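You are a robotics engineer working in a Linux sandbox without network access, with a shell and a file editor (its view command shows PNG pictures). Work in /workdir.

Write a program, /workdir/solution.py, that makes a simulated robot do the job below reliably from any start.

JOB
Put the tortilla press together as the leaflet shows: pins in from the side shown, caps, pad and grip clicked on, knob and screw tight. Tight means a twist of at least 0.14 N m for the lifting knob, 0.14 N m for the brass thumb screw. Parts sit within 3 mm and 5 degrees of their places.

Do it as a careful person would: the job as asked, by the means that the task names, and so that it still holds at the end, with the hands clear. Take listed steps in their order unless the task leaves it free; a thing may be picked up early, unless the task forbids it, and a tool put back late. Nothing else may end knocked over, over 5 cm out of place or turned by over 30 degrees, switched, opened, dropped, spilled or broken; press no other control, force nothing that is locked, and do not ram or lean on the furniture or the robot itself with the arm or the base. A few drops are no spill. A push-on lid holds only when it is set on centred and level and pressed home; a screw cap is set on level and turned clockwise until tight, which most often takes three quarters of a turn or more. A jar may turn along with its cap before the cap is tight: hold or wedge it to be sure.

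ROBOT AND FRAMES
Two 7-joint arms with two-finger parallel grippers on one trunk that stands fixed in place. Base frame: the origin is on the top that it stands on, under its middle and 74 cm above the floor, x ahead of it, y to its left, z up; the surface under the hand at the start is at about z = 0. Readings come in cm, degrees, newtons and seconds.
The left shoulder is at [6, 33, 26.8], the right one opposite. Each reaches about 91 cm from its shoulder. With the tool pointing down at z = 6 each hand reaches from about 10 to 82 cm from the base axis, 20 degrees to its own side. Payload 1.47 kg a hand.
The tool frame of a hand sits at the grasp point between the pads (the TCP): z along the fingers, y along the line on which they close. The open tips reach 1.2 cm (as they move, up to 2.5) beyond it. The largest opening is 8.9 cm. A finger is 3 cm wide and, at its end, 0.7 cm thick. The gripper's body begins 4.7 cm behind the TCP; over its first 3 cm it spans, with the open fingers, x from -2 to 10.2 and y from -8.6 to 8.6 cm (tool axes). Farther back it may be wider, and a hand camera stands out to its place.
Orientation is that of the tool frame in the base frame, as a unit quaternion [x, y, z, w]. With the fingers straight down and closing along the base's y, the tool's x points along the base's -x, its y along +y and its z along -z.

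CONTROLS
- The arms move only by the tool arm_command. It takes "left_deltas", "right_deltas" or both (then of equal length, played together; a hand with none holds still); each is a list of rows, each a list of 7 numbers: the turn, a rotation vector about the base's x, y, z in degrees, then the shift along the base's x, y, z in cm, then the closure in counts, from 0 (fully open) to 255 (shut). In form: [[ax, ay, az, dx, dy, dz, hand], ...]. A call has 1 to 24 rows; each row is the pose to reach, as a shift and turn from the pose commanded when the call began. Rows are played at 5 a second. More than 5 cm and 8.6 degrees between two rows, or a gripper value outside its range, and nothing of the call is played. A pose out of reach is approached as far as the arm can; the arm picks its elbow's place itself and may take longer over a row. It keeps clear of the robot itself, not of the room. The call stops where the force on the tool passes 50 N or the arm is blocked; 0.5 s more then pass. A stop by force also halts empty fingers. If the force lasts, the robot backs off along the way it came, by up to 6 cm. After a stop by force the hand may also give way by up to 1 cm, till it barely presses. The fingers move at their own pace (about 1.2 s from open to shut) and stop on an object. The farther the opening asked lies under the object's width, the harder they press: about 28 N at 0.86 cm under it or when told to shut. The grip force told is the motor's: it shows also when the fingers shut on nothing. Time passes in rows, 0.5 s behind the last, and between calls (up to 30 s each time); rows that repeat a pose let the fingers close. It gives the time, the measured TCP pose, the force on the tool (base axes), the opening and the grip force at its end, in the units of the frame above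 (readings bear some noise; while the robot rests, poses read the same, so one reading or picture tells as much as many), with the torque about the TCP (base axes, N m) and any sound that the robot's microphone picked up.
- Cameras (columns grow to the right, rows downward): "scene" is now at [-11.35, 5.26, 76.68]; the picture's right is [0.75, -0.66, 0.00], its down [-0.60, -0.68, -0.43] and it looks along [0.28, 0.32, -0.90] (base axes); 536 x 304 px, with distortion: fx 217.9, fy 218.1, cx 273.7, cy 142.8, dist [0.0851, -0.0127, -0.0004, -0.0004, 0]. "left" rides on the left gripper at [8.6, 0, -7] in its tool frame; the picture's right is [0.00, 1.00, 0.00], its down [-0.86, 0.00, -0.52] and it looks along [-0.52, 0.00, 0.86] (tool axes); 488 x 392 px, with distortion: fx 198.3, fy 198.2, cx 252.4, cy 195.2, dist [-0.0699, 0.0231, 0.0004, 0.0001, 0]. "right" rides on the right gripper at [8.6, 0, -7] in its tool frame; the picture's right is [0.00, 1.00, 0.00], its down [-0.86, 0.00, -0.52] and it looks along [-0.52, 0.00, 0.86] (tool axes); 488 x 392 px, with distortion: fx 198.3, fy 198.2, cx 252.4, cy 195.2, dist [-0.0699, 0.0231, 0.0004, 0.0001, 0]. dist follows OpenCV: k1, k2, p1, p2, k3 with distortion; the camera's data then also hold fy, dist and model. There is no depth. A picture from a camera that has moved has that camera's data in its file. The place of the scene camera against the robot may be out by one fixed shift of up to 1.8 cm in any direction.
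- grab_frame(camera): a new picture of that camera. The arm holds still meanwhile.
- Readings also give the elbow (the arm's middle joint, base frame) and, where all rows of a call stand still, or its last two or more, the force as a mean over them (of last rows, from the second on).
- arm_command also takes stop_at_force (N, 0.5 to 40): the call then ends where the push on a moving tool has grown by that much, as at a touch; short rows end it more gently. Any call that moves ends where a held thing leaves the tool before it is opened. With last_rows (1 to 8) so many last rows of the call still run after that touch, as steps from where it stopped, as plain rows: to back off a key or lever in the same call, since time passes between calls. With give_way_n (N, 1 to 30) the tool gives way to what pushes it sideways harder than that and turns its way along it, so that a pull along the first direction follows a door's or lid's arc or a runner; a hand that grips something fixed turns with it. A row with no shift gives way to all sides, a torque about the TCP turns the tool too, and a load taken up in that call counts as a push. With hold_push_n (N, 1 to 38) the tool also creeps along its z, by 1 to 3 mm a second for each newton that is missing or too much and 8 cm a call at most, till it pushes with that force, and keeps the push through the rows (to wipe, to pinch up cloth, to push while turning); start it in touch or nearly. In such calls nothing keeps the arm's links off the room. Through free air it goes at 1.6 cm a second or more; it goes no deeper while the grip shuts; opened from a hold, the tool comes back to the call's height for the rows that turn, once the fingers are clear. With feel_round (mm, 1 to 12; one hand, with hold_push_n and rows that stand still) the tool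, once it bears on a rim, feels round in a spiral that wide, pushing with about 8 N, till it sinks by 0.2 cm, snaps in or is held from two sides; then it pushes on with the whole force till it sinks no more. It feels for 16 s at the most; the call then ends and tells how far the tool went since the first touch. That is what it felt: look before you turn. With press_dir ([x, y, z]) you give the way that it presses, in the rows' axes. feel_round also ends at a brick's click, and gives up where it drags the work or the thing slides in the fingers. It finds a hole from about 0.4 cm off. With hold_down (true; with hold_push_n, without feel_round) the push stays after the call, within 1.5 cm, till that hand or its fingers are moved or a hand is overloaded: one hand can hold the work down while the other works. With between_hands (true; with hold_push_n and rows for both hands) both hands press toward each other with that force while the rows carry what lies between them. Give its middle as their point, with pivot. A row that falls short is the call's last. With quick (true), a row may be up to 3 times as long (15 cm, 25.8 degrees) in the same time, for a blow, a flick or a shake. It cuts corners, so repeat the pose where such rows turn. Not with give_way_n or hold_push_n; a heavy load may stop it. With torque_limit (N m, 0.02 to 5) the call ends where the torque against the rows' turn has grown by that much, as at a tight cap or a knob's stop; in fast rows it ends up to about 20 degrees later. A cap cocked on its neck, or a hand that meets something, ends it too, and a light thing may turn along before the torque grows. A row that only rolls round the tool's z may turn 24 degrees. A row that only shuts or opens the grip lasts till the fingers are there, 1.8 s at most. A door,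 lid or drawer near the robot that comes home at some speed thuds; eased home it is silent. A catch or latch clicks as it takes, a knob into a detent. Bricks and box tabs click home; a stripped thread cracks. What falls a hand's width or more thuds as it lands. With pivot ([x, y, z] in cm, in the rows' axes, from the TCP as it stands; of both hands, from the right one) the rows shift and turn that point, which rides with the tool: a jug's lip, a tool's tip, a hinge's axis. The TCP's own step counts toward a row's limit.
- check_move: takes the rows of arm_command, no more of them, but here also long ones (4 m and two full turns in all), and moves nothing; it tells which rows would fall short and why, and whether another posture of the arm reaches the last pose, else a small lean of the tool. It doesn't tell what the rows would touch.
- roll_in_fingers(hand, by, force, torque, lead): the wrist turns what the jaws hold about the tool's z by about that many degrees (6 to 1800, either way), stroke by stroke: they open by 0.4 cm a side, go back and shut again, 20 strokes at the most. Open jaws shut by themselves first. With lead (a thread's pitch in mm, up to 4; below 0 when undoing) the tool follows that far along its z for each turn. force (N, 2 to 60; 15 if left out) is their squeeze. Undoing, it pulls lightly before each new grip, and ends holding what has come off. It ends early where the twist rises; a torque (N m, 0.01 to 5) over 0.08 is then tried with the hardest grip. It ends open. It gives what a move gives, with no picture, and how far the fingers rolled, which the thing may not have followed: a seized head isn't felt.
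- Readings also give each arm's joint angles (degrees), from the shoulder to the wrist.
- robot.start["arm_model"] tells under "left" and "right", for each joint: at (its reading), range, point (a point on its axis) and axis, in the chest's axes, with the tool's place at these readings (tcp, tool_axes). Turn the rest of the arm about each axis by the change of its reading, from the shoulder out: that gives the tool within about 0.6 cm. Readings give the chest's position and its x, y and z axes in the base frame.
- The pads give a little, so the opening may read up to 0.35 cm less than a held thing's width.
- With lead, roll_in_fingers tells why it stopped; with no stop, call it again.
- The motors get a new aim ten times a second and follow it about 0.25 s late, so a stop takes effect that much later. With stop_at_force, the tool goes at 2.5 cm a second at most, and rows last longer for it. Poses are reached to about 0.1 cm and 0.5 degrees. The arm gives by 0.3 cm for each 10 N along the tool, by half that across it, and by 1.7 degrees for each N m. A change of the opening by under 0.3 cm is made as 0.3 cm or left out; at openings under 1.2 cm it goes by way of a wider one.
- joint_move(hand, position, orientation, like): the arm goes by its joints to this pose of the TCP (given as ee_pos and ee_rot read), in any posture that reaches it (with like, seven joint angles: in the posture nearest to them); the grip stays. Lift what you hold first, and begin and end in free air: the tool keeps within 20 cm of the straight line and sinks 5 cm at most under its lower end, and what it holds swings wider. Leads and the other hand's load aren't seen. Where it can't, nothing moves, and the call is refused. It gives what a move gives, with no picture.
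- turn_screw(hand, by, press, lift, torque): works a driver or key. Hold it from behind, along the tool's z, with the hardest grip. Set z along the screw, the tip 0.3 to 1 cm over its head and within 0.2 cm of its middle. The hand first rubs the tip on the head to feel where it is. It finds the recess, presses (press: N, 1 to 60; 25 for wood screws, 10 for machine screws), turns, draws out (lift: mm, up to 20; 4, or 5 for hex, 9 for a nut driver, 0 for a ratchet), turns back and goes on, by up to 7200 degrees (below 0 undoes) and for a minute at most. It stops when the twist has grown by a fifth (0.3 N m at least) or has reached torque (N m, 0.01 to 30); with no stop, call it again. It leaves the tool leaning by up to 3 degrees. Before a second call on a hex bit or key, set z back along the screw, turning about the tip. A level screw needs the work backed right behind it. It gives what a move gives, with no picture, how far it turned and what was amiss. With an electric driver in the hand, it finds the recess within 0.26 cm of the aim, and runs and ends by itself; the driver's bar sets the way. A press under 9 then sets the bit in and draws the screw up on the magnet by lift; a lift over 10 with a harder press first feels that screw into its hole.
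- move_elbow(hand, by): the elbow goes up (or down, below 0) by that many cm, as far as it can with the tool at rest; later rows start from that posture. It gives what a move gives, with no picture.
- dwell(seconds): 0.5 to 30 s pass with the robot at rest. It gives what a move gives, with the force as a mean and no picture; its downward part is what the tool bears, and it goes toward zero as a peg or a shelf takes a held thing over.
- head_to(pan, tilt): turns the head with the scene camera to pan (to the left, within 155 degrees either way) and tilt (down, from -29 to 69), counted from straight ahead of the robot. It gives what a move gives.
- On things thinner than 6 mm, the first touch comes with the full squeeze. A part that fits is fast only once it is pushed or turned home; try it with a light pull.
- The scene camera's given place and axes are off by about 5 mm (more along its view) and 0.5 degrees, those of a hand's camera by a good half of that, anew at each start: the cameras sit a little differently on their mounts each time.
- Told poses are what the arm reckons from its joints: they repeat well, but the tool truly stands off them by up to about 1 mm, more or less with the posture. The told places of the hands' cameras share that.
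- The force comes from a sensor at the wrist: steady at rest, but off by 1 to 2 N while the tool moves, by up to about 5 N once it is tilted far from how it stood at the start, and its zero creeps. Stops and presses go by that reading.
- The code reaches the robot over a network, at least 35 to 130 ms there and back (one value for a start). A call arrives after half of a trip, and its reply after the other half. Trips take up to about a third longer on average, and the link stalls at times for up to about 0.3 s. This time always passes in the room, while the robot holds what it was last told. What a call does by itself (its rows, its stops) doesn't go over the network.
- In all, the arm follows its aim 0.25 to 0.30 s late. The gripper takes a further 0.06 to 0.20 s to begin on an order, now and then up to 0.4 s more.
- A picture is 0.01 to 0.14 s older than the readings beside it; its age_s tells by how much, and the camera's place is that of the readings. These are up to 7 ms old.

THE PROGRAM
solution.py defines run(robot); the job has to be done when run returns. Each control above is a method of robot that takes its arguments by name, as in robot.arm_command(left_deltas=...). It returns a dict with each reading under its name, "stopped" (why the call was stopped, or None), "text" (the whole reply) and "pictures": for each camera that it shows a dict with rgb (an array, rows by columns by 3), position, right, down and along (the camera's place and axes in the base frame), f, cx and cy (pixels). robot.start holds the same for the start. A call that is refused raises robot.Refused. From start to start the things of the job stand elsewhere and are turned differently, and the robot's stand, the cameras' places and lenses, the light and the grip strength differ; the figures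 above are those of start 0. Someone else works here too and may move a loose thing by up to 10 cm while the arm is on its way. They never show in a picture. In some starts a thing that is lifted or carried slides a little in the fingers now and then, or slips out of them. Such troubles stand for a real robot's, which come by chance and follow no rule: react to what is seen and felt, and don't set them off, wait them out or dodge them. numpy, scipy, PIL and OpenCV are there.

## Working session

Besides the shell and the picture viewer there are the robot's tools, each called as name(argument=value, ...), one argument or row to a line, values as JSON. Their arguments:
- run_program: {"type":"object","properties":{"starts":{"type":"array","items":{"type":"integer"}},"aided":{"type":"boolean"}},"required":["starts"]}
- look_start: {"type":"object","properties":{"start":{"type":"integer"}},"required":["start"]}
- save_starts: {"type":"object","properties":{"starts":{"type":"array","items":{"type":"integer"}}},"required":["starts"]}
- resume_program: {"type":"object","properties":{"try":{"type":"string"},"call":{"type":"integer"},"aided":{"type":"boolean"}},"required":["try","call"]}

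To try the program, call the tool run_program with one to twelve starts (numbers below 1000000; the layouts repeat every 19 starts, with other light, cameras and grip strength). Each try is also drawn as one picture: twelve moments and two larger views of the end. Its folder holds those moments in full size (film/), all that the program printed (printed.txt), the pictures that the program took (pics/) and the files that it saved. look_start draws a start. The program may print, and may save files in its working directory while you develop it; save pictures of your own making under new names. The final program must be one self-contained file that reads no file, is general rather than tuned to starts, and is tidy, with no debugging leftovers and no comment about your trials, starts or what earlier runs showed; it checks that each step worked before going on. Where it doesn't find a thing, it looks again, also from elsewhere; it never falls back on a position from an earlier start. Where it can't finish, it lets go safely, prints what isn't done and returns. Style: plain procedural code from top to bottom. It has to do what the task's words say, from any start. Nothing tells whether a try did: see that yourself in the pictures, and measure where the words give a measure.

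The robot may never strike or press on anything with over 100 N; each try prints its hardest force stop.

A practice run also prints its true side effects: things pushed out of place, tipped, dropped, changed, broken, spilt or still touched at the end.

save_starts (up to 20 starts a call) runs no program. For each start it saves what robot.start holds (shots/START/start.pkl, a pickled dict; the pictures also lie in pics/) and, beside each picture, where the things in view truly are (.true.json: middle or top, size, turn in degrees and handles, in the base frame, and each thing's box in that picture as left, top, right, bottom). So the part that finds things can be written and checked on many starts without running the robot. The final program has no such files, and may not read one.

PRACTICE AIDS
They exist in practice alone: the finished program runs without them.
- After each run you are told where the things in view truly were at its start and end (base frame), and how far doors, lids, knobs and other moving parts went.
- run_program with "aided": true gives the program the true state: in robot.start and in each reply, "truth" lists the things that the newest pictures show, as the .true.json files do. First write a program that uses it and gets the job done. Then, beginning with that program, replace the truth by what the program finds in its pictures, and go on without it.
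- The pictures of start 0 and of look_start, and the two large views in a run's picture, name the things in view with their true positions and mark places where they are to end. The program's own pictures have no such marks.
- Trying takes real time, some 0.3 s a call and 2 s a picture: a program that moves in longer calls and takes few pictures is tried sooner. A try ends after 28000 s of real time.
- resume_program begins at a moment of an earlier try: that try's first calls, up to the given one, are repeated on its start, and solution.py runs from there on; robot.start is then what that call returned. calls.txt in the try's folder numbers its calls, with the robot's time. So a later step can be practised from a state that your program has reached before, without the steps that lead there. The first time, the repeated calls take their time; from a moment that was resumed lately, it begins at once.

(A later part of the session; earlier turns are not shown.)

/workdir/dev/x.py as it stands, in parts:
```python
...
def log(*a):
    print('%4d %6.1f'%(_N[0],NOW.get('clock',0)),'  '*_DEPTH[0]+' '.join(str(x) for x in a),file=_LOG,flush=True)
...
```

run_program(
  starts=[0,1,4,5,6,7,9,11],
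  aided=true,
)

```text
start 0: the program ran to its end; ended at 978 s after 441 calls; force stops 1, the hardest at 50 N; side effects: none; picture: runs/027_start0/film.png
truly, at the start (base frame, cm): press base middle [36.5, 37.1, 2.4], turned -92.0 degrees; press liner middle [38.5, 62.0, 1.2], turned -91.0 degrees; top plate middle [8.0, 56.4, 1.6], turned -99.0 degrees; press lever middle [25.1, 22.0, 3.3], turned -96.0 degrees; hinge pin middle [14.0, 13.7, 2.1], turned 174.0 degrees; hinge pin middle [19.0, 13.2, 2.1], turned 174.0 degrees; pin cap middle [13.4, 6.6, 1.6], turned 174.0 degrees; pin cap middle [18.4, 6.1, 1.6], turned 174.0 degrees; lever pad middle [51.8, 4.6, 0.7], turned -106.0 degrees; lifting knob middle [46.7, 9.8, 1.5], turned -9.0 degrees; brass thumb screw middle [23.5, 9.2, 2.1], turned 122.0 degrees; lever grip middle [31.4, 14.6, 1.9], turned -96.0 degrees; press leaflet middle [62.8, 40.2, 13.3], turned -90.0 degrees; sausage slice middle [42.0, -2.7, 1.5], turned -82.0 degrees; sausage slice middle [35.5, -2.7, 1.5], turned -90.0 degrees; cheese cube middle [42.0, -8.7, 1.7], turned -82.0 degrees
truly, at the end (base frame, cm): press base middle [36.5, 37.2, 2.4], turned -93.0 degrees; press liner middle [36.5, 35.7, 3.4], turned -92.0 degrees; top plate middle [38.0, 37.1, 4.0], turned -93.0 degrees; press lever middle [36.1, 37.1, 4.9], turned -93.0 degrees; hinge pin middle [26.9, 38.0, 3.5], turned 178.0 degrees; pin cap middle [26.7, 33.8, 3.5], turned 178.0 degrees; pin cap middle [45.9, 32.8, 3.5], turned 177.0 degrees; lever pad middle [36.5, 37.2, 5.4], turned -68.0 degrees; lifting knob middle [34.6, 42.3, 5.2], turned -152.0 degrees; brass thumb screw middle [34.0, 32.4, 4.8], turned -177.0 degrees;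 lever grip middle [43.3, 36.7, 6.8], turned -93.0 degrees; steel pick middle [22.3, -31.0, 5.8], turned -90.0 degrees; steel pick middle [22.3, -27.0, 5.8], turned -90.0 degrees; steel pick middle [22.3, -23.0, 5.8], turned -90.0 degrees; ranch pot middle [21.5, -44.0, 2.0], turned -90.0 degrees; pick rest middle [22.5, -27.0, 1.3], turned -90.0 degrees
[177 278] knob: the knob has been set down
[216 456] knob: the knob is not tight
[263 663] screw: the screw is not tight
[293 723] lever: the lever or its seat has shifted
[296 725] lever: the lever or its seat has shifted
[441 978] The press is put together.
[441 978] cpu 45

start 1: the program ran to its end; ended at 727 s after 408 calls; force stops 0; side effects: none; picture: runs/027_start1/film.png
truly, at the start (base frame, cm): press base middle [30.2, 26.7, 2.4], turned -85.0 degrees; press liner middle [40.3, 49.4, 1.2], turned -92.0 degrees; top plate middle [19.4, 47.5, 1.6], turned 9.0 degrees; press lever middle [28.8, 10.9, 3.3], turned -93.0 degrees; hinge pin middle [18.1, 2.2, 2.1], turned 177.0 degrees; hinge pin middle [23.1, 1.9, 2.1], turned 177.0 degrees; pin cap middle [17.7, -4.9, 1.6], turned 177.0 degrees; pin cap middle [22.7, -5.2, 1.6], turned 177.0 degrees; lever pad middle [47.5, 19.0, 0.7], turned -90.0 degrees; lifting knob middle [48.2, -0.8, 1.5], turned 64.0 degrees; brass thumb screw middle [28.3, -4.5, 2.1], turned 139.0 degrees; lever grip middle [35.3, 3.8, 1.9], turned -93.0 degrees; press leaflet middle [62.8, 25.3, 13.3], turned -91.0 degrees; rubber pad middle [23.8, 50.5, 0.1], turned -85.0 degrees; sausage slice middle [42.0, -12.7, 1.5], turned -82.0 degrees; parts board middle [29.6, 3.3, 2.6], turned -93.0 degrees
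truly, at the end (base frame, cm): press base middle [35.1, 26.9, 2.4], turned -76.0 degrees; press liner middle [35.5, 25.4, 3.4], turned -76.0 degrees; top plate middle [36.5, 27.2, 4.0], turned -77.0 degrees; press lever middle [28.8, 10.9, 3.3], turned -93.0 degrees; hinge pin middle [18.1, 2.2, 2.1], turned 177.0 degrees; hinge pin middle [44.3, 29.6, 3.5], turned 14.0 degrees; pin cap middle [17.7, -4.9, 1.6], turned 177.0 degrees; pin cap middle [45.4, 25.3, 3.5], turned -166.0 degrees; lever pad middle [47.5, 19.0, 0.7], turned -90.0 degrees; lifting knob middle [48.2, -0.8, 1.5], turned 64.0 degrees; brass thumb screw middle [28.3, -4.5, 2.1], turned 139.0 degrees; lever grip middle [35.4, 3.8, 1.9], turned -93.0 degrees; steel pick middle [22.3, -37.0, 5.8], turned -90.0 degrees; steel pick middle [22.3, -41.0, 5.8], turned -90.0 degrees; steel pick middle [22.3, -33.0, 5.8], turned -90.0 degrees; pick rest middle [22.5, -37.0, 1.3], turned -90.0 degrees
[134 225] back cap: the back cap has not clicked
[149 257] back cap: the back cap has not clicked
[161 285] back cap: the back cap has not clicked
[172 312] back cap: the back cap has not clicked
[182 337] back cap: the back cap has not clicked
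[186 344] back cap: the back cap is not on its seat
[214 395] back cap: the back cap has been set down
[241 440] back cap: the back cap is not on its seat
[267 483] back cap: the back cap has been set down
[300 535] back cap: the back cap is not on its seat
[328 585] back cap: the back cap is not on its seat
[363 645] back cap: the back cap has been set down
[405 717] back cap: the back cap has not clicked
[408 727] Not done: back cap, pad, knob, screw, lever, front pin, front cap, grip
[408 727] cpu 48

start 4: the program ran to its end; ended at 1094 s after 504 calls; force stops 0; side effects: none; picture: runs/027_start4/film.png
truly, at the start (base frame, cm): press base middle [37.0, 27.6, 2.4], turned 74.0 degrees; press liner middle [45.0, 50.4, 1.2], turned 90.0 degrees; top plate middle [23.3, 52.1, 1.6], turned 134.0 degrees; press lever middle [31.7, 11.8, 3.3], turned -92.0 degrees; hinge pin middle [21.2, 2.9, 2.1], turned 178.0 degrees; hinge pin middle [26.2, 2.7, 2.1], turned 178.0 degrees; pin cap middle [21.0, -4.2, 1.6], turned 178.0 degrees; pin cap middle [26.0, -4.4, 1.6], turned 178.0 degrees; lever pad middle [36.4, -4.2, 1.5], turned -50.0 degrees; lifting knob middle [12.1, 0.8, 1.5], turned -12.0 degrees; brass thumb screw middle [51.4, -8.2, 1.3], turned -174.0 degrees; lever grip middle [38.4, 4.9, 1.9], turned -92.0 degrees; sausage slice middle [42.0, -12.7, 1.5], turned -82.0 degrees; parts board middle [32.7, 4.3, 2.6], turned -92.0 degrees; sausage slice middle [35.5, -12.7, 1.5], turned -90.0 degrees; cheese cube middle [42.0, -18.7, 1.7], turned -82.0 degrees
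truly, at the end (base frame, cm): press base middle [38.2, 27.4, 2.4], turned 81.0 degrees; press liner middle [38.4, 28.9, 3.4], turned 81.0 degrees; top plate middle [36.6, 27.2, 4.0], turned 78.0 degrees; press lever middle [38.6, 27.5, 4.9], turned 80.0 degrees; hinge pin middle [47.6, 25.4, 3.5], turned -10.0 degrees; hinge pin middle [28.6, 28.6, 3.5], turned -9.0 degrees; pin cap middle [48.3, 29.6, 3.5], turned -10.0 degrees; pin cap middle [29.4, 32.8, 3.6], turned -6.0 degrees; lever pad middle [38.1, 26.9, 5.4], turned -133.0 degrees; lifting knob middle [39.2, 21.6, 5.2], turned 31.0 degrees; brass thumb screw middle [41.3, 31.3, 4.8], turned -175.0 degrees; lever grip middle [18.9, 30.8, 1.1], turned 79.0 degrees; steel pick middle [22.3, -37.0, 5.8], turned -90.0 degrees; steel pick middle [22.6, -41.2, 5.7], turned -90.0 degrees; steel pick middle [22.3, -33.0, 5.8], turned -90.0 degrees; pick rest middle [22.5, -37.0, 1.3], turned -90.0 degrees
[214 477] knob: the knob is not tight
[255 680] screw: the screw is not tight
[281 745] lever: the base has been moved
[287 753] lever: the base can't be found
[294 766] lever: the lever has been set down
[398 934] grip: the grip or its seat has shifted
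[400 936] grip: the grip or its seat has shifted
[403 939] grip: the grip or its seat has shifted
[404 941] grip: the grip has slipped out of the fingers
[434 995] grip: the grip is not where it was
[468 1056] grip: the grip lies otherwise than it seemed
[481 1074] grip: the grip or its seat has shifted
[481 1074] grip: the grip can't be fitted as it is held
[485 1077] grip: the right hand did not get to [43. 48.  4.]
[488 1078] grip: the right hand did not get to [43. 48.  4.]
[491 1080] grip: the right hand did not get to [43. 48.  4.]
[494 1081] grip: the right hand did not get to [43. 48.  4.]
[497 1082] grip: the right hand did not get to [43. 48.  4.]
[500 1084] the right hand did not get to [43. 48.  4.]
[504 1094] Not done: grip
[504 1094] cpu 66

start 5: the program ran to its end; ended at 1336 s after 673 calls; force stops 0; side effects: none; picture: runs/027_start5/film.png
truly, at the start (base frame, cm): press base middle [35.5, 47.5, 2.4], turned 180.0 degrees; press liner middle [43.0, 73.4, 1.2], turned -90.0 degrees; top plate middle [10.6, 63.7, 1.6], turned -65.0 degrees; press lever middle [34.6, 30.4, 3.3], turned -87.0 degrees; hinge pin middle [24.9, 20.6, 2.1], turned -177.0 degrees; hinge pin middle [29.9, 20.8, 2.1], turned -177.0 degrees; pin cap middle [25.4, 13.5, 1.6], turned -177.0 degrees; pin cap middle [30.4, 13.8, 1.6], turned -177.0 degrees; lever pad middle [22.7, 44.9, 0.7], turned 9.0 degrees; lifting knob middle [35.8, 18.8, 2.3], turned 94.0 degrees; brass thumb screw middle [52.0, 16.9, 1.3], turned -136.0 degrees; lever grip middle [41.9, 24.2, 1.9], turned -87.0 degrees; cheese cube middle [42.0, 1.3, 1.7], turned -82.0 degrees; sausage slice middle [42.0, 7.3, 1.5], turned -82.0 degrees; cheese cube middle [35.5, 1.3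, 1.7], turned -90.0 degrees; sausage slice middle [35.5, 7.3, 1.5], turned -90.0 degrees
truly, at the end (base frame, cm): press base middle [35.2, 47.5, 2.4], turned -177.0 degrees; press liner middle [33.7, 47.3, 3.4], turned -177.0 degrees; top plate middle [35.3, 46.0, 4.0], turned -177.0 degrees; pin cap middle [30.8, 56.9, 3.5], turned 93.0 degrees; pin cap middle [31.8, 37.7, 3.5], turned 93.0 degrees; lever grip middle [11.8, 68.7, 1.1], turned -30.0 degrees; ranch pot middle [21.5, -34.0, 2.0], turned -90.0 degrees; steel pick middle [22.3, -21.0, 5.8], turned -90.0 degrees; steel pick middle [22.3, -17.0, 5.8], turned -90.0 degrees; narrow tasting plate middle [39.0, -36.2, 0.4], turned -90.0 degrees; rubber pad middle [14.8, 56.1, 0.1], turned -108.0 degrees; steel pick middle [22.3, -13.0, 5.8], turned -90.0 degrees; pick rest middle [22.5, -17.0, 1.3], turned -90.0 degrees; skewer stand middle [37.5, -17.0, 1.5], turned -90.0 degrees
[189 419] knob: the knob is not tight
[229 622] screw: the screw is not tight
[284 738] front pin: the front pin or its seat has shifted
[294 751] front pin: the front pin stops short of its seat
[302 764] lever: the front pin has been set down
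[329 805] lever: the front pin can't be found
[360 855] front pin: the front pin stops short of its seat
[368 869] lever: the front pin has been set down
[397 912] front pin: the front pin stops short of its seat
[405 925] lever: the front pin has been set down
[437 971] front pin: the front pin stops short of its seat
[445 985] lever: the front pin has been set down
[455 1001] lever: the lever lies askew
[545 1141] grip: the grip or its seat has shifted
[559 1165] grip: the grip stops short of its seat
[564 1169] grip: the grip or its seat has shifted
[572 1183] grip: the grip has been set down
[592 1213] grip: the grip or its seat has shifted
[595 1216] grip: the grip or its seat has shifted
[597 1218] grip: the grip or its seat has shifted
[605 1230] grip: the grip has been set down
[622 1257] grip: the grip or its seat has shifted
[625 1260] grip: the grip or its seat has shifted
[635 1276] grip: the grip stops short of its seat
[643 1288] grip: the grip has been set down
[661 1318] grip: the grip or its seat has shifted
[670 1332] the grip has been set down
[673 1336] Not done: grip
[673 1336] cpu 88

start 6: the program ran to its end; ended at 1008 s after 447 calls; force stops 0; side effects: none; picture: runs/027_start6/film.png
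truly, at the start (base frame, cm): press base middle [34.6, 30.3, 2.4], turned -93.0 degrees; press liner middle [41.2, 53.5, 1.2], turned 20.0 degrees; top plate middle [13.1, 52.6, 1.6], turned -100.0 degrees; press lever middle [35.3, 11.7, 3.3], turned -88.0 degrees; hinge pin middle [25.4, 2.0, 2.1], turned -178.0 degrees; hinge pin middle [30.4, 2.2, 2.1], turned -178.0 degrees; pin cap middle [25.7, -5.1, 1.6], turned -178.0 degrees; pin cap middle [30.7, -4.9, 1.6], turned -178.0 degrees; lever pad middle [49.3, 18.1, 0.7], turned 160.0 degrees; lifting knob middle [13.1, 10.5, 1.5], turned -124.0 degrees; brass thumb screw middle [34.8, 3.8, 2.1], turned -4.0 degrees; lever grip middle [42.5, 5.2, 1.9], turned -88.0 degrees; parts board middle [36.8, 4.2, 2.6], turned -88.0 degrees; sausage slice middle [42.0, -12.7, 1.5], turned -82.0 degrees; sausage slice middle [35.5, -12.7, 1.5], turned -90.0 degrees; press leaflet middle [63.0, 26.6, 13.3], turned -90.0 degrees
truly, at the end (base frame, cm): press base middle [34.6, 30.4, 2.4], turned -94.0 degrees; press liner middle [34.5, 28.9, 3.4], turned -94.0 degrees; top plate middle [36.0, 30.3, 4.0], turned -94.0 degrees; press lever middle [34.1, 30.2, 4.9], turned -94.0 degrees; hinge pin middle [25.0, 31.4, 3.5], turned 176.0 degrees; pin cap middle [24.7, 27.2, 3.5], turned 177.0 degrees; pin cap middle [43.8, 25.9, 3.6], turned 179.0 degrees; lever pad middle [34.5, 30.4, 5.4], turned 118.0 degrees; lifting knob middle [32.7, 35.6, 5.2], turned -24.0 degrees; brass thumb screw middle [31.9, 25.6, 4.8], turned 24.0 degrees; lever grip middle [41.4, 29.7, 6.8], turned -94.0 degrees; steel pick middle [22.3, -37.0, 5.8], turned -90.0 degrees; steel pick middle [22.3, -41.0, 5.8], turned -90.0 degrees; steel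 pick middle [22.3, -33.0, 5.8], turned -90.0 degrees; pick rest middle [22.5, -37.0, 1.3], turned -90.0 degrees; skewer stand middle [37.5, -37.0, 1.5], turned -90.0 degrees
[139 234] pad: the pad has been set down
[166 284] pad: the pad has been set down
[230 498] knob: the knob is not tight
[274 700] screw: the screw is not tight
[447 1008] The press is put together.
[447 1008] cpu 46

start 7: the program ran to its end; ended at 892 s after 378 calls; force stops 0; side effects: none; picture: runs/027_start7/film.png
truly, at the start (base frame, cm): press base middle [35.7, 35.3, 2.4], turned 87.0 degrees; press liner middle [30.6, 64.1, 1.3], turned -176.0 degrees; top plate middle [11.0, 57.2, 1.6], turned -92.0 degrees; press lever middle [32.7, 21.5, 3.3], turned -90.0 degrees; hinge pin middle [22.6, 12.2, 2.1], turned -180.0 degrees; hinge pin middle [27.6, 12.2, 2.1], turned -180.0 degrees; pin cap middle [22.6, 5.1, 1.6], turned 180.0 degrees; pin cap middle [27.6, 5.1, 1.6], turned 180.0 degrees; lever pad middle [54.0, 7.8, 0.7], turned 16.0 degrees; lifting knob middle [7.6, 12.0, 1.5], turned 177.0 degrees; brass thumb screw middle [17.0, 22.4, 1.3], turned -125.0 degrees; lever grip middle [39.7, 14.8, 1.9], turned -90.0 degrees; press leaflet middle [61.4, 40.8, 13.3], turned -88.0 degrees; sausage slice middle [35.5, -2.7, 1.5], turned -90.0 degrees; sausage slice middle [42.0, -2.7, 1.5], turned -82.0 degrees; parts board middle [34.0, 14.0, 2.6], turned -90.0 degrees
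truly, at the end (base frame, cm): press base middle [37.2, 37.7, 2.4], turned 85.0 degrees; press liner middle [37.4, 39.2, 3.4], turned 84.0 degrees; top plate middle [35.8, 37.9, 4.0], turned 85.0 degrees; press lever middle [37.6, 37.6, 4.9], turned 85.0 degrees; hinge pin middle [46.7, 36.3, 3.5], turned -5.0 degrees; pin cap middle [47.2, 40.6, 3.6], turned -5.0 degrees; lever pad middle [37.3, 37.7, 5.4], turned 56.0 degrees; lifting knob middle [39.1, 32.6, 5.2], turned -121.0 degrees; brass thumb screw middle [39.9, 42.5, 4.8], turned -6.0 degrees; lever grip middle [30.4, 38.3, 6.8], turned 85.0 degrees; steel pick middle [22.3, -31.0, 5.8], turned -90.0 degrees; steel pick middle [22.3, -27.0, 5.8], turned -90.0 degrees; steel pick middle [22.3, -23.0, 5.8], turned -90.0 degrees; ranch pot middle [21.5, -44.0, 2.0], turned -90.0 degrees; pick rest middle [22.5, -27.0, 1.3], turned -90.0 degrees; skewer stand middle [37.5, -27.0, 1.5], turned -90.0 degrees
[197 443] knob: the knob is not tight
[237 636] screw: the screw is not tight
[378 892] The press is put together.
[378 892] cpu 40

start 9: the program ran to its end; ended at 979 s after 446 calls; force stops 0; side effects: none; picture: runs/027_start9/film.png
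truly, at the start (base frame, cm): press base middle [33.0, 10.8, 2.4], turned -94.0 degrees; press liner middle [41.4, 30.1, 1.2], turned -88.0 degrees; top plate middle [21.9, 32.3, 1.6], turned 8.0 degrees; press lever middle [32.7, -8.5, 3.3], turned -90.0 degrees; hinge pin middle [22.6, -17.8, 2.1], turned -180.0 degrees; hinge pin middle [27.6, -17.8, 2.1], turned -180.0 degrees; pin cap middle [22.6, -24.9, 1.6], turned 180.0 degrees; pin cap middle [27.6, -24.9, 1.6], turned 180.0 degrees; lever pad middle [40.1, -25.9, 1.5], turned -162.0 degrees; lifting knob middle [7.7, 6.2, 1.5], turned -138.0 degrees; brass thumb screw middle [37.5, -3.0, 1.3], turned 48.0 degrees; lever grip middle [39.7, -15.1, 1.9], turned -90.0 degrees; parts board middle [34.0, -16.0, 2.6], turned -90.0 degrees; sausage slice middle [42.0, -32.7, 1.5], turned -82.0 degrees; sausage slice middle [35.5, -32.7, 1.5], turned -90.0 degrees; sausage slice middle [29.0, -32.7, 1.5], turned -98.0 degrees
truly, at the end (base frame, cm): press base middle [33.0, 10.8, 2.4], turned -94.0 degrees; press liner middle [33.0, 9.3, 3.4], turned -94.0 degrees; top plate middle [34.4, 10.9, 4.0], turned -95.0 degrees; press lever middle [32.6, 10.9, 4.9], turned -93.0 degrees; hinge pin middle [23.4, 11.6, 3.5], turned 176.0 degrees; hinge pin middle [42.5, 10.5, 3.6], turned 177.0 degrees; pin cap middle [25.1, 5.5, 0.8], turned -131.0 degrees; lever pad middle [32.9, 11.0, 5.4], turned 172.0 degrees; lifting knob middle [31.2, 16.2, 5.2], turned -124.0 degrees; brass thumb screw middle [30.3, 6.3, 4.8], turned 71.0 degrees; lever grip middle [39.7, -15.1, 1.9], turned -90.0 degrees; steel pick middle [22.3, -53.0, 5.8], turned -90.0 degrees; cheese cube middle [29.0, -38.7, 1.7], turned -98.0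 degrees; sausage slice middle [29.0, -32.7, 1.5], turned -98.0 degrees; cheese cube middle [35.5, -38.7, 1.7], turned -90.0 degrees; steel pick middle [22.3, -57.0, 5.8], turned -90.0 degrees
[98 167] back pin: the back pin or its seat has shifted
[102 171] back pin: the back pin or its seat has shifted
[181 289] pad: the fingers did not close on the pad
[184 292] pad: the pad is not where it was
[255 513] knob: the knob is not tight
[302 717] screw: the screw is not tight
[391 874] front cap: the front cap has not clicked
[395 877] front cap: the front cap is not on its seat
[423 920] front cap: the front cap is not on its seat
[442 947] front cap: there is no way to take the front cap
[442 947] front cap: there is no way to take the front cap
[442 947] front cap: there is no way to take the front cap
[442 947] front cap: there is no way to take the front cap
[442 947] front cap: there is no way to take the front cap
[442 947] front cap: there is no way to take the front cap
[442 947] front cap: there is no way to take the front cap
[442 947] front cap: there is no way to take the front cap
[442 947] front cap: there is no way to take the front cap
[442 947] front cap: there is no way to take the front cap
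[446 979] Not done: front cap, grip
[446 979] cpu 67

start 11: the program ran to its end; ended at 1383 s after 649 calls; force stops 0; side effects: none; picture: runs/027_start11/film.png
truly, at the start (base frame, cm): press base middle [25.5, 18.3, 2.4], turned -102.0 degrees; press liner middle [41.3, 41.6, 1.2], turned -66.0 degrees; top plate middle [20.8, 39.9, 1.6], turned 2.0 degrees; press lever middle [35.0, 2.5, 3.3], turned -85.0 degrees; hinge pin middle [25.7, -7.8, 2.1], turned -175.0 degrees; hinge pin middle [30.7, -7.3, 2.1], turned -175.0 degrees; pin cap middle [26.5, -14.8, 1.6], turned -175.0 degrees; pin cap middle [31.4, -14.3, 1.6], turned -175.0 degrees; lever pad middle [50.1, -3.9, 1.5], turned -179.0 degrees; lifting knob middle [20.2, -24.9, 1.5], turned 137.0 degrees; brass thumb screw middle [43.1, -17.4, 1.2], turned 11.0 degrees; lever grip middle [42.6, -3.5, 1.9], turned -85.0 degrees; press leaflet middle [63.1, 16.6, 13.3], turned -90.0 degrees; sausage slice middle [42.0, -22.7, 1.5], turned -82.0 degrees; sausage slice middle [35.5, -22.7, 1.5], turned -90.0 degrees; cheese cube middle [42.0, -28.7, 1.7], turned -82.0 degrees
truly, at the end (base frame, cm): press base middle [31.3, 17.7, 2.4], turned -102.0 degrees; press liner middle [31.0, 16.2, 3.4], turned -102.0 degrees; top plate middle [32.7, 17.7, 4.0], turned -103.0 degrees; press lever middle [30.9, 17.9, 4.9], turned -102.0 degrees; hinge pin middle [21.9, 20.0, 3.5], turned 169.0 degrees; pin cap middle [21.1, 15.9, 3.5], turned 169.0 degrees; pin cap middle [39.8, 12.0, 3.6], turned 170.0 degrees; lifting knob middle [30.3, 23.4, 5.2], turned 50.0 degrees; brass thumb screw middle [28.0, 13.7, 4.8], turned -79.0 degrees; lever grip middle [43.2, 32.9,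 1.1], turned 150.0 degrees; steel pick middle [22.3, -43.0, 5.8], turned -90.0 degrees; steel pick middle [22.3, -47.0, 5.8], turned -90.0 degrees; steel pick middle [22.3, -51.0, 5.8], turned -90.0 degrees; cheese cube middle [29.0, -28.7, 1.7], turned -98.0 degrees; pick rest middle [22.5, -47.0, 1.3], turned -90.0 degrees; cheese cube middle [35.5, -28.7, 1.7], turned -90.0 degrees
[104 171] back pin: the back pin or its seat has shifted
[108 175] back pin: the back pin or its seat has shifted
[112 179] back pin: the back pin or its seat has shifted
[120 192] back pin: the back pin has been set down
[256 537] knob: the knob is not tight
[276 594] screw: the screw lies otherwise than it seemed
[280 602] screw: the screw lies otherwise than it seemed
[283 613] screw: the screw lies otherwise than it seemed
[290 628] screw: the screw lies otherwise than it seemed
[308 664] screw: the screw has been set down
[342 721] screw: the screw has been set down
[379 898] screw: the screw is not tight
[494 1104] grip: the grip or its seat has shifted
[505 1124] grip: the grip stops short of its seat
[517 1145] grip: the grip stops short of its seat
[525 1157] grip: the grip has been set down
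[551 1205] grip: the grip or its seat has shifted
[553 1207] grip: the base has been moved
[560 1221] grip: the base can't be found
[567 1236] grip: the grip has been set down
[594 1284] grip: the grip or its seat has shifted
[604 1304] grip: the grip stops short of its seat
[607 1306] grip: the grip or its seat has shifted
[615 1323] grip: the grip has been set down
[637 1358] grip: the grip or its seat has shifted
[647 1377] the grip has been set down
[649 1383] Not done: grip
[649 1383] cpu 105
```

```bash
cd /workdir; cat > dev/lg.sh <<'E'
#!/bin/bash
# lg.sh run from to [width]
awk -v a=$2 -v b=$3 '$1>=a && $1<=b' /workdir/runs/$1/log.txt | grep -v " look \|== work_on" | sed -E 's/  +/ /g; s/stopped in row ([0-9]+) \([a-z]+ hand\): the force on the tool changed.*  ?t=/STOP\1 t=/; s/\[ /[/g' | cut -c1-${4:-190}
E
chmod +x dev/lg.sh; dev/lg.sh 027_start11 490 525; echo; dev/lg.sh 027_start4 395 404
```

```text
 491 1100.9 travelled right [45.75 15.62 11.99] x170.9 z[-0.01 0. -1. ] q[48. 37. 4. 83. -2. 60. -119.]
 492 1100.9 load share 0.49 n16 moved [0.02 -0.01 0. ] turned [-0. 0. -0.] ERR [-0.02 0.02 -0. ] tilt 90/90 TAKEN ERR [0. 0.03 -0. ] tilt 90/90 s0 0.32
 492 1100.9 refit lever True share 0.97 col 0.25 [21.81 19.73 3.65] x-100.8 z[0. -0.01 1. ] ERR [-0.02 0.09 0.05] yaw -0.8
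 493 1103.5 push left 0.10 lim 6 at [45.66 15.19 8.41]
 494 1103.5 load share 0.63 n16 moved [0.05 -0.02 0.86] turned [-0. -19.7 -0.1] ERR [-0.15 -0.01 -0.84] tilt 71/90 TAKEN ERR [-0.09 -0.01 0.02] tilt 90/90 s0 0.36
 494 1103.5 refit lever True share 0.94 col 0.21 [21.8 19.73 3.7 ] x-100.8 z[0.01 -0.01 1. ] ERR [-0.03 0.08 0.07] yaw -0.8
 494 1103.5 PRINT grip: the grip or its seat has shifted
 494 1103.5 deliver grip
 496 1106.5 travelled right [46.6 14.91 12.66] x169.0 z[-0.34 0.07 -0.94] q[37. 48. 11. 64. 9. 80. -126.]
 497 1106.5 load share 0.68 n16 moved [-0.42 -0.02 0.94] turned [0. -14.1 -0. ] ERR [0.04 0.02 -0.94] tilt 96/110 TAKEN ERR [-0.02 0.04 0.09] tilt 110/110 s0 0.40
 497 1106.5 refit lever True share 0.85 col 0.16 [21.77 19.59 3.68] x-100.3 z[0. -0.01 1. ] ERR [-0.05 0.03 0.07] yaw -0.3
 498 1108.9 push left 0.10 lim 6 at [45.9 15.26 9.38]
 499 1108.9 load share 0.74 n16 moved [-0.13 -0.02 1.05] turned [0. -19.3 -0.1] ERR [-0.19 0.04 -1. ] tilt 85/104 TAKEN ERR [-0.05 0.04 0.05] tilt 104/104 s0 0.34
 499 1108.9 refit lever True share 0.87 col 0.17 [21.89 19.62 3.55] x-100.4 z[-0.01 -0.01 1. ] ERR [0.06 0.05 0.07] yaw -0.4
 501 1113.8 push left 0.12 lim 10 at [44.55 15.34 9.66]
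 502 1113.8 . arm_c r [40.67, 16.23, 10.26] F [0.8 -0.1 0.1] gap 1.8 STOP14 t=1117.1
 503 1117.1 . arm_c r [40.17, 16.33, 10.36] F [1.3 -0.4 0.5] gap 1.8 STOP6 t=1119.0
 504 1119.0 . arm_c r [40.04, 16.32, 10.41] F [0.6 -0.6 0.9] gap 1.8 STOP5 t=1120.7
 504 1120.7 push left 1.28 lim 12 at [40.04 16.32 10.41]
 505 1124.3 PRINT grip: the grip stops short of its seat
 505 1124.3 deliver grip
 507 1126.6 travelled right [46.47 15.1 13.09] x169.4 z[-0.32 0.06 -0.95] q[38. 47. 11. 64. 8. 80. -125.]
 508 1126.6 load share 0.66 n16 moved [-0.37 -0.02 0.91] turned [0. -14.1 -0. ] ERR [0.04 0.08 -0.88] tilt 95/109 TAKEN ERR [-0. 0.11 0.1 ] tilt 109/109 s0 0.33
 508 1126.6 refit lever True share 0.85 col 0.16 [21.86 19.76 3.52] x-101.2 z[-0.01 -0.01 1. ] ERR [-0.01 0.06 0.06] yaw -0.2
 509 1129.1 push left 0.07 lim 6 at [45.9 14.97 9.71]
 510 1129.1 load share 0.70 n16 moved [-0.06 -0.01 0.26] turned [0. -25.8 -0.1] ERR [-0.04 0.05 -0.19] tilt 78/104 TAKEN ERR [-0.04 0.05 0.08] tilt 104/104 s0 0.36
 510 1129.1 refit lever True share 0.83 col 0.19 [21.95 19.79 3.45] x-101.3 z[-0.02 -0.01 1. ] ERR [0.07 0.06 0.09] yaw -0.3
 512 1134.2 push left 0.08 lim 10 at [44.42 15.28 9. ]
 513 1134.2 . arm_c r [42.65, 15.65, 9.52] F [0.7 0. -0.2] gap 1.8 STOP9 t=1136.5
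 514 1136.5 . arm_c r [41.97, 15.75, 9.82] F [0.8 0.1 0.2] gap 1.8 STOP6 t=1138.4
 515 1138.4 . arm_c r [41.55, 15.81, 9.92] F [1.1 0. 1.9] gap 1.8 STOP6 t=1140.1
 516 1140.1 . arm_c r [41.56, 15.9, 9.92] F [1.1 -0.2 2. ] gap 1.8 STOP5 t=1141.7
 516 1141.7 push left 2.78 lim 12 at [41.56 15.9 9.92]
 517 1144.7 PRINT grip: the grip stops short of its seat
 517 1144.7 set_down 
 520 1151.0 travelled right [42.51 31.84 8.31] x60.1 z[0.22 0.39 -0.9 ] q[70. 49. -12. 81. 18. 26. -10.]
 521 1151.0 load share 0.69 n16 moved [-0.54 -0.02 1.01] turned [0. -14.2 -0.1] ERR [-0.13 0.01 -1.13] tilt 102/116 TAKEN ERR [-0.1 0.02 0.01] tilt 116/116 s0 0.34
 523 1154.8 push left 0.04 lim 4 at [42.96 32.33 4.35]
 525 1157.4 let go
 525 1157.4 LOSE grip has been set down marks 0
 525 1157.4 PRINT grip: the grip has been set down
 525 1157.4 find grip

 397 934.5 travelled left [24.31 29.45 12.3 ] x-8.3 z[-0.25 0.04 -0.97] q[-13. -42. 25. 166. 16. 69. -13.]
 398 934.5 load share 0.42 n16 moved [0.06 -0.01 -0.16] turned [-0. 16.8 -0. ] ERR [-0.99 0.13 2. ] tilt 107/53 TAKEN ERR [-1.09 0.14 1.86] tilt 90/53 s0 0.18
 398 934.5 refit lever True share 0.87 col 0.26 [47.65 25.92 3.62] x78.0 z[-0. -0.01 1. ] ERR [0.02 0.02 0.05] yaw -0.0
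 398 934.5 PRINT grip: the grip or its seat has shifted
 398 934.5 deliver grip
 399 936.4 travelled left [25.01 30.64 12.01] x-12.1 z[-0.52 0.11 -0.85] q[-19. -19. 28. 153. 5. 76. -10.]
 400 936.4 load share 0.45 n16 moved [-0.04 -0.01 0.02] turned [0. 0. 0.] ERR [-0.58 0.11 2.13] tilt 73/36 TAKEN ERR [-0.54 0.09 2.13] tilt 73/36 s0 0.27
 400 936.4 refit lever True share 0.97 col 0.32 [47.7 25.89 3.59] x77.9 z[0. -0.02 1. ] ERR [0.07 0. 0.06] yaw -0.1
 400 936.4 PRINT grip: the grip or its seat has shifted
 400 936.4 deliver grip
 402 939.1 travelled left [24.59 30.79 12.47] x-12.4 z[-0.26 0.06 -0.96] q[-15. -41. 24. 165. 13. 69. -17.]
 403 939.1 load share 0.48 n16 moved [0.05 -0.02 -0.23] turned [-0. 17.8 -0. ] ERR [-0.82 0.22 2.24] tilt 107/49 TAKEN ERR [-0.93 0.23 2.03] tilt 90/49 s0 0.17
 403 939.1 refit lever True share 0.87 col 0.22 [47.71 25.91 3.58] x78.4 z[0. -0.01 1. ] ERR [0.07 0.04 0.06] yaw 0.4
 403 939.1 PRINT grip: the grip or its seat has shifted
 403 939.1 set_down 
 404 939.1 . arm_c l [34.6, 39.42, 10.42] F [-0.1 0.9 0.3] gap 0.0 stopped in row 4 (left hand): the held thing left the tool; the comman t=940.8
 404 940.8 LOSE grip has slipped out of the fingers marks 0
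 404 940.8 PRINT grip: the grip has slipped out of the fingers
 404 940.8 find grip
```

```bash
cd /workdir; ls; wc -l src/*; cat dev/mk.sh; ls runs | tail -20
```

```text
all_true.txt
dev
old
pics
runs
shots
solution.py
src
start0
v
   65 src/a_head.py
   87 src/b_shapes.py
  144 src/c_parts.py
   63 src/d_fit.py
   97 src/e_fit.py
   68 src/f_arms.py
  199 src/g_find.py
  115 src/h_room.py
  223 src/i_plan.py
  178 src/j_motion.py
  122 src/k_watch.py
  162 src/l_steps.py
  165 src/m_secure.py
   56 src/n_run.py
 1744 total
#!/bin/bash
# mk.sh [experiment.py] : library + logger + experiment -> solution.py
cd /workdir; cat $(ls src/[a-y]_*.py) dev/x.py $1 > solution.py; python3 -c "import ast;ast.parse(open('solution.py').read())"; date
021_start5
021_start6
021_start7
021_start8
021_start9
022_start1
023_start9
024_start4
025_start4
026_start1
026_start4
026_start9
027_start0
027_start1
027_start11
027_start4
027_start5
027_start6
027_start7
027_start9
```

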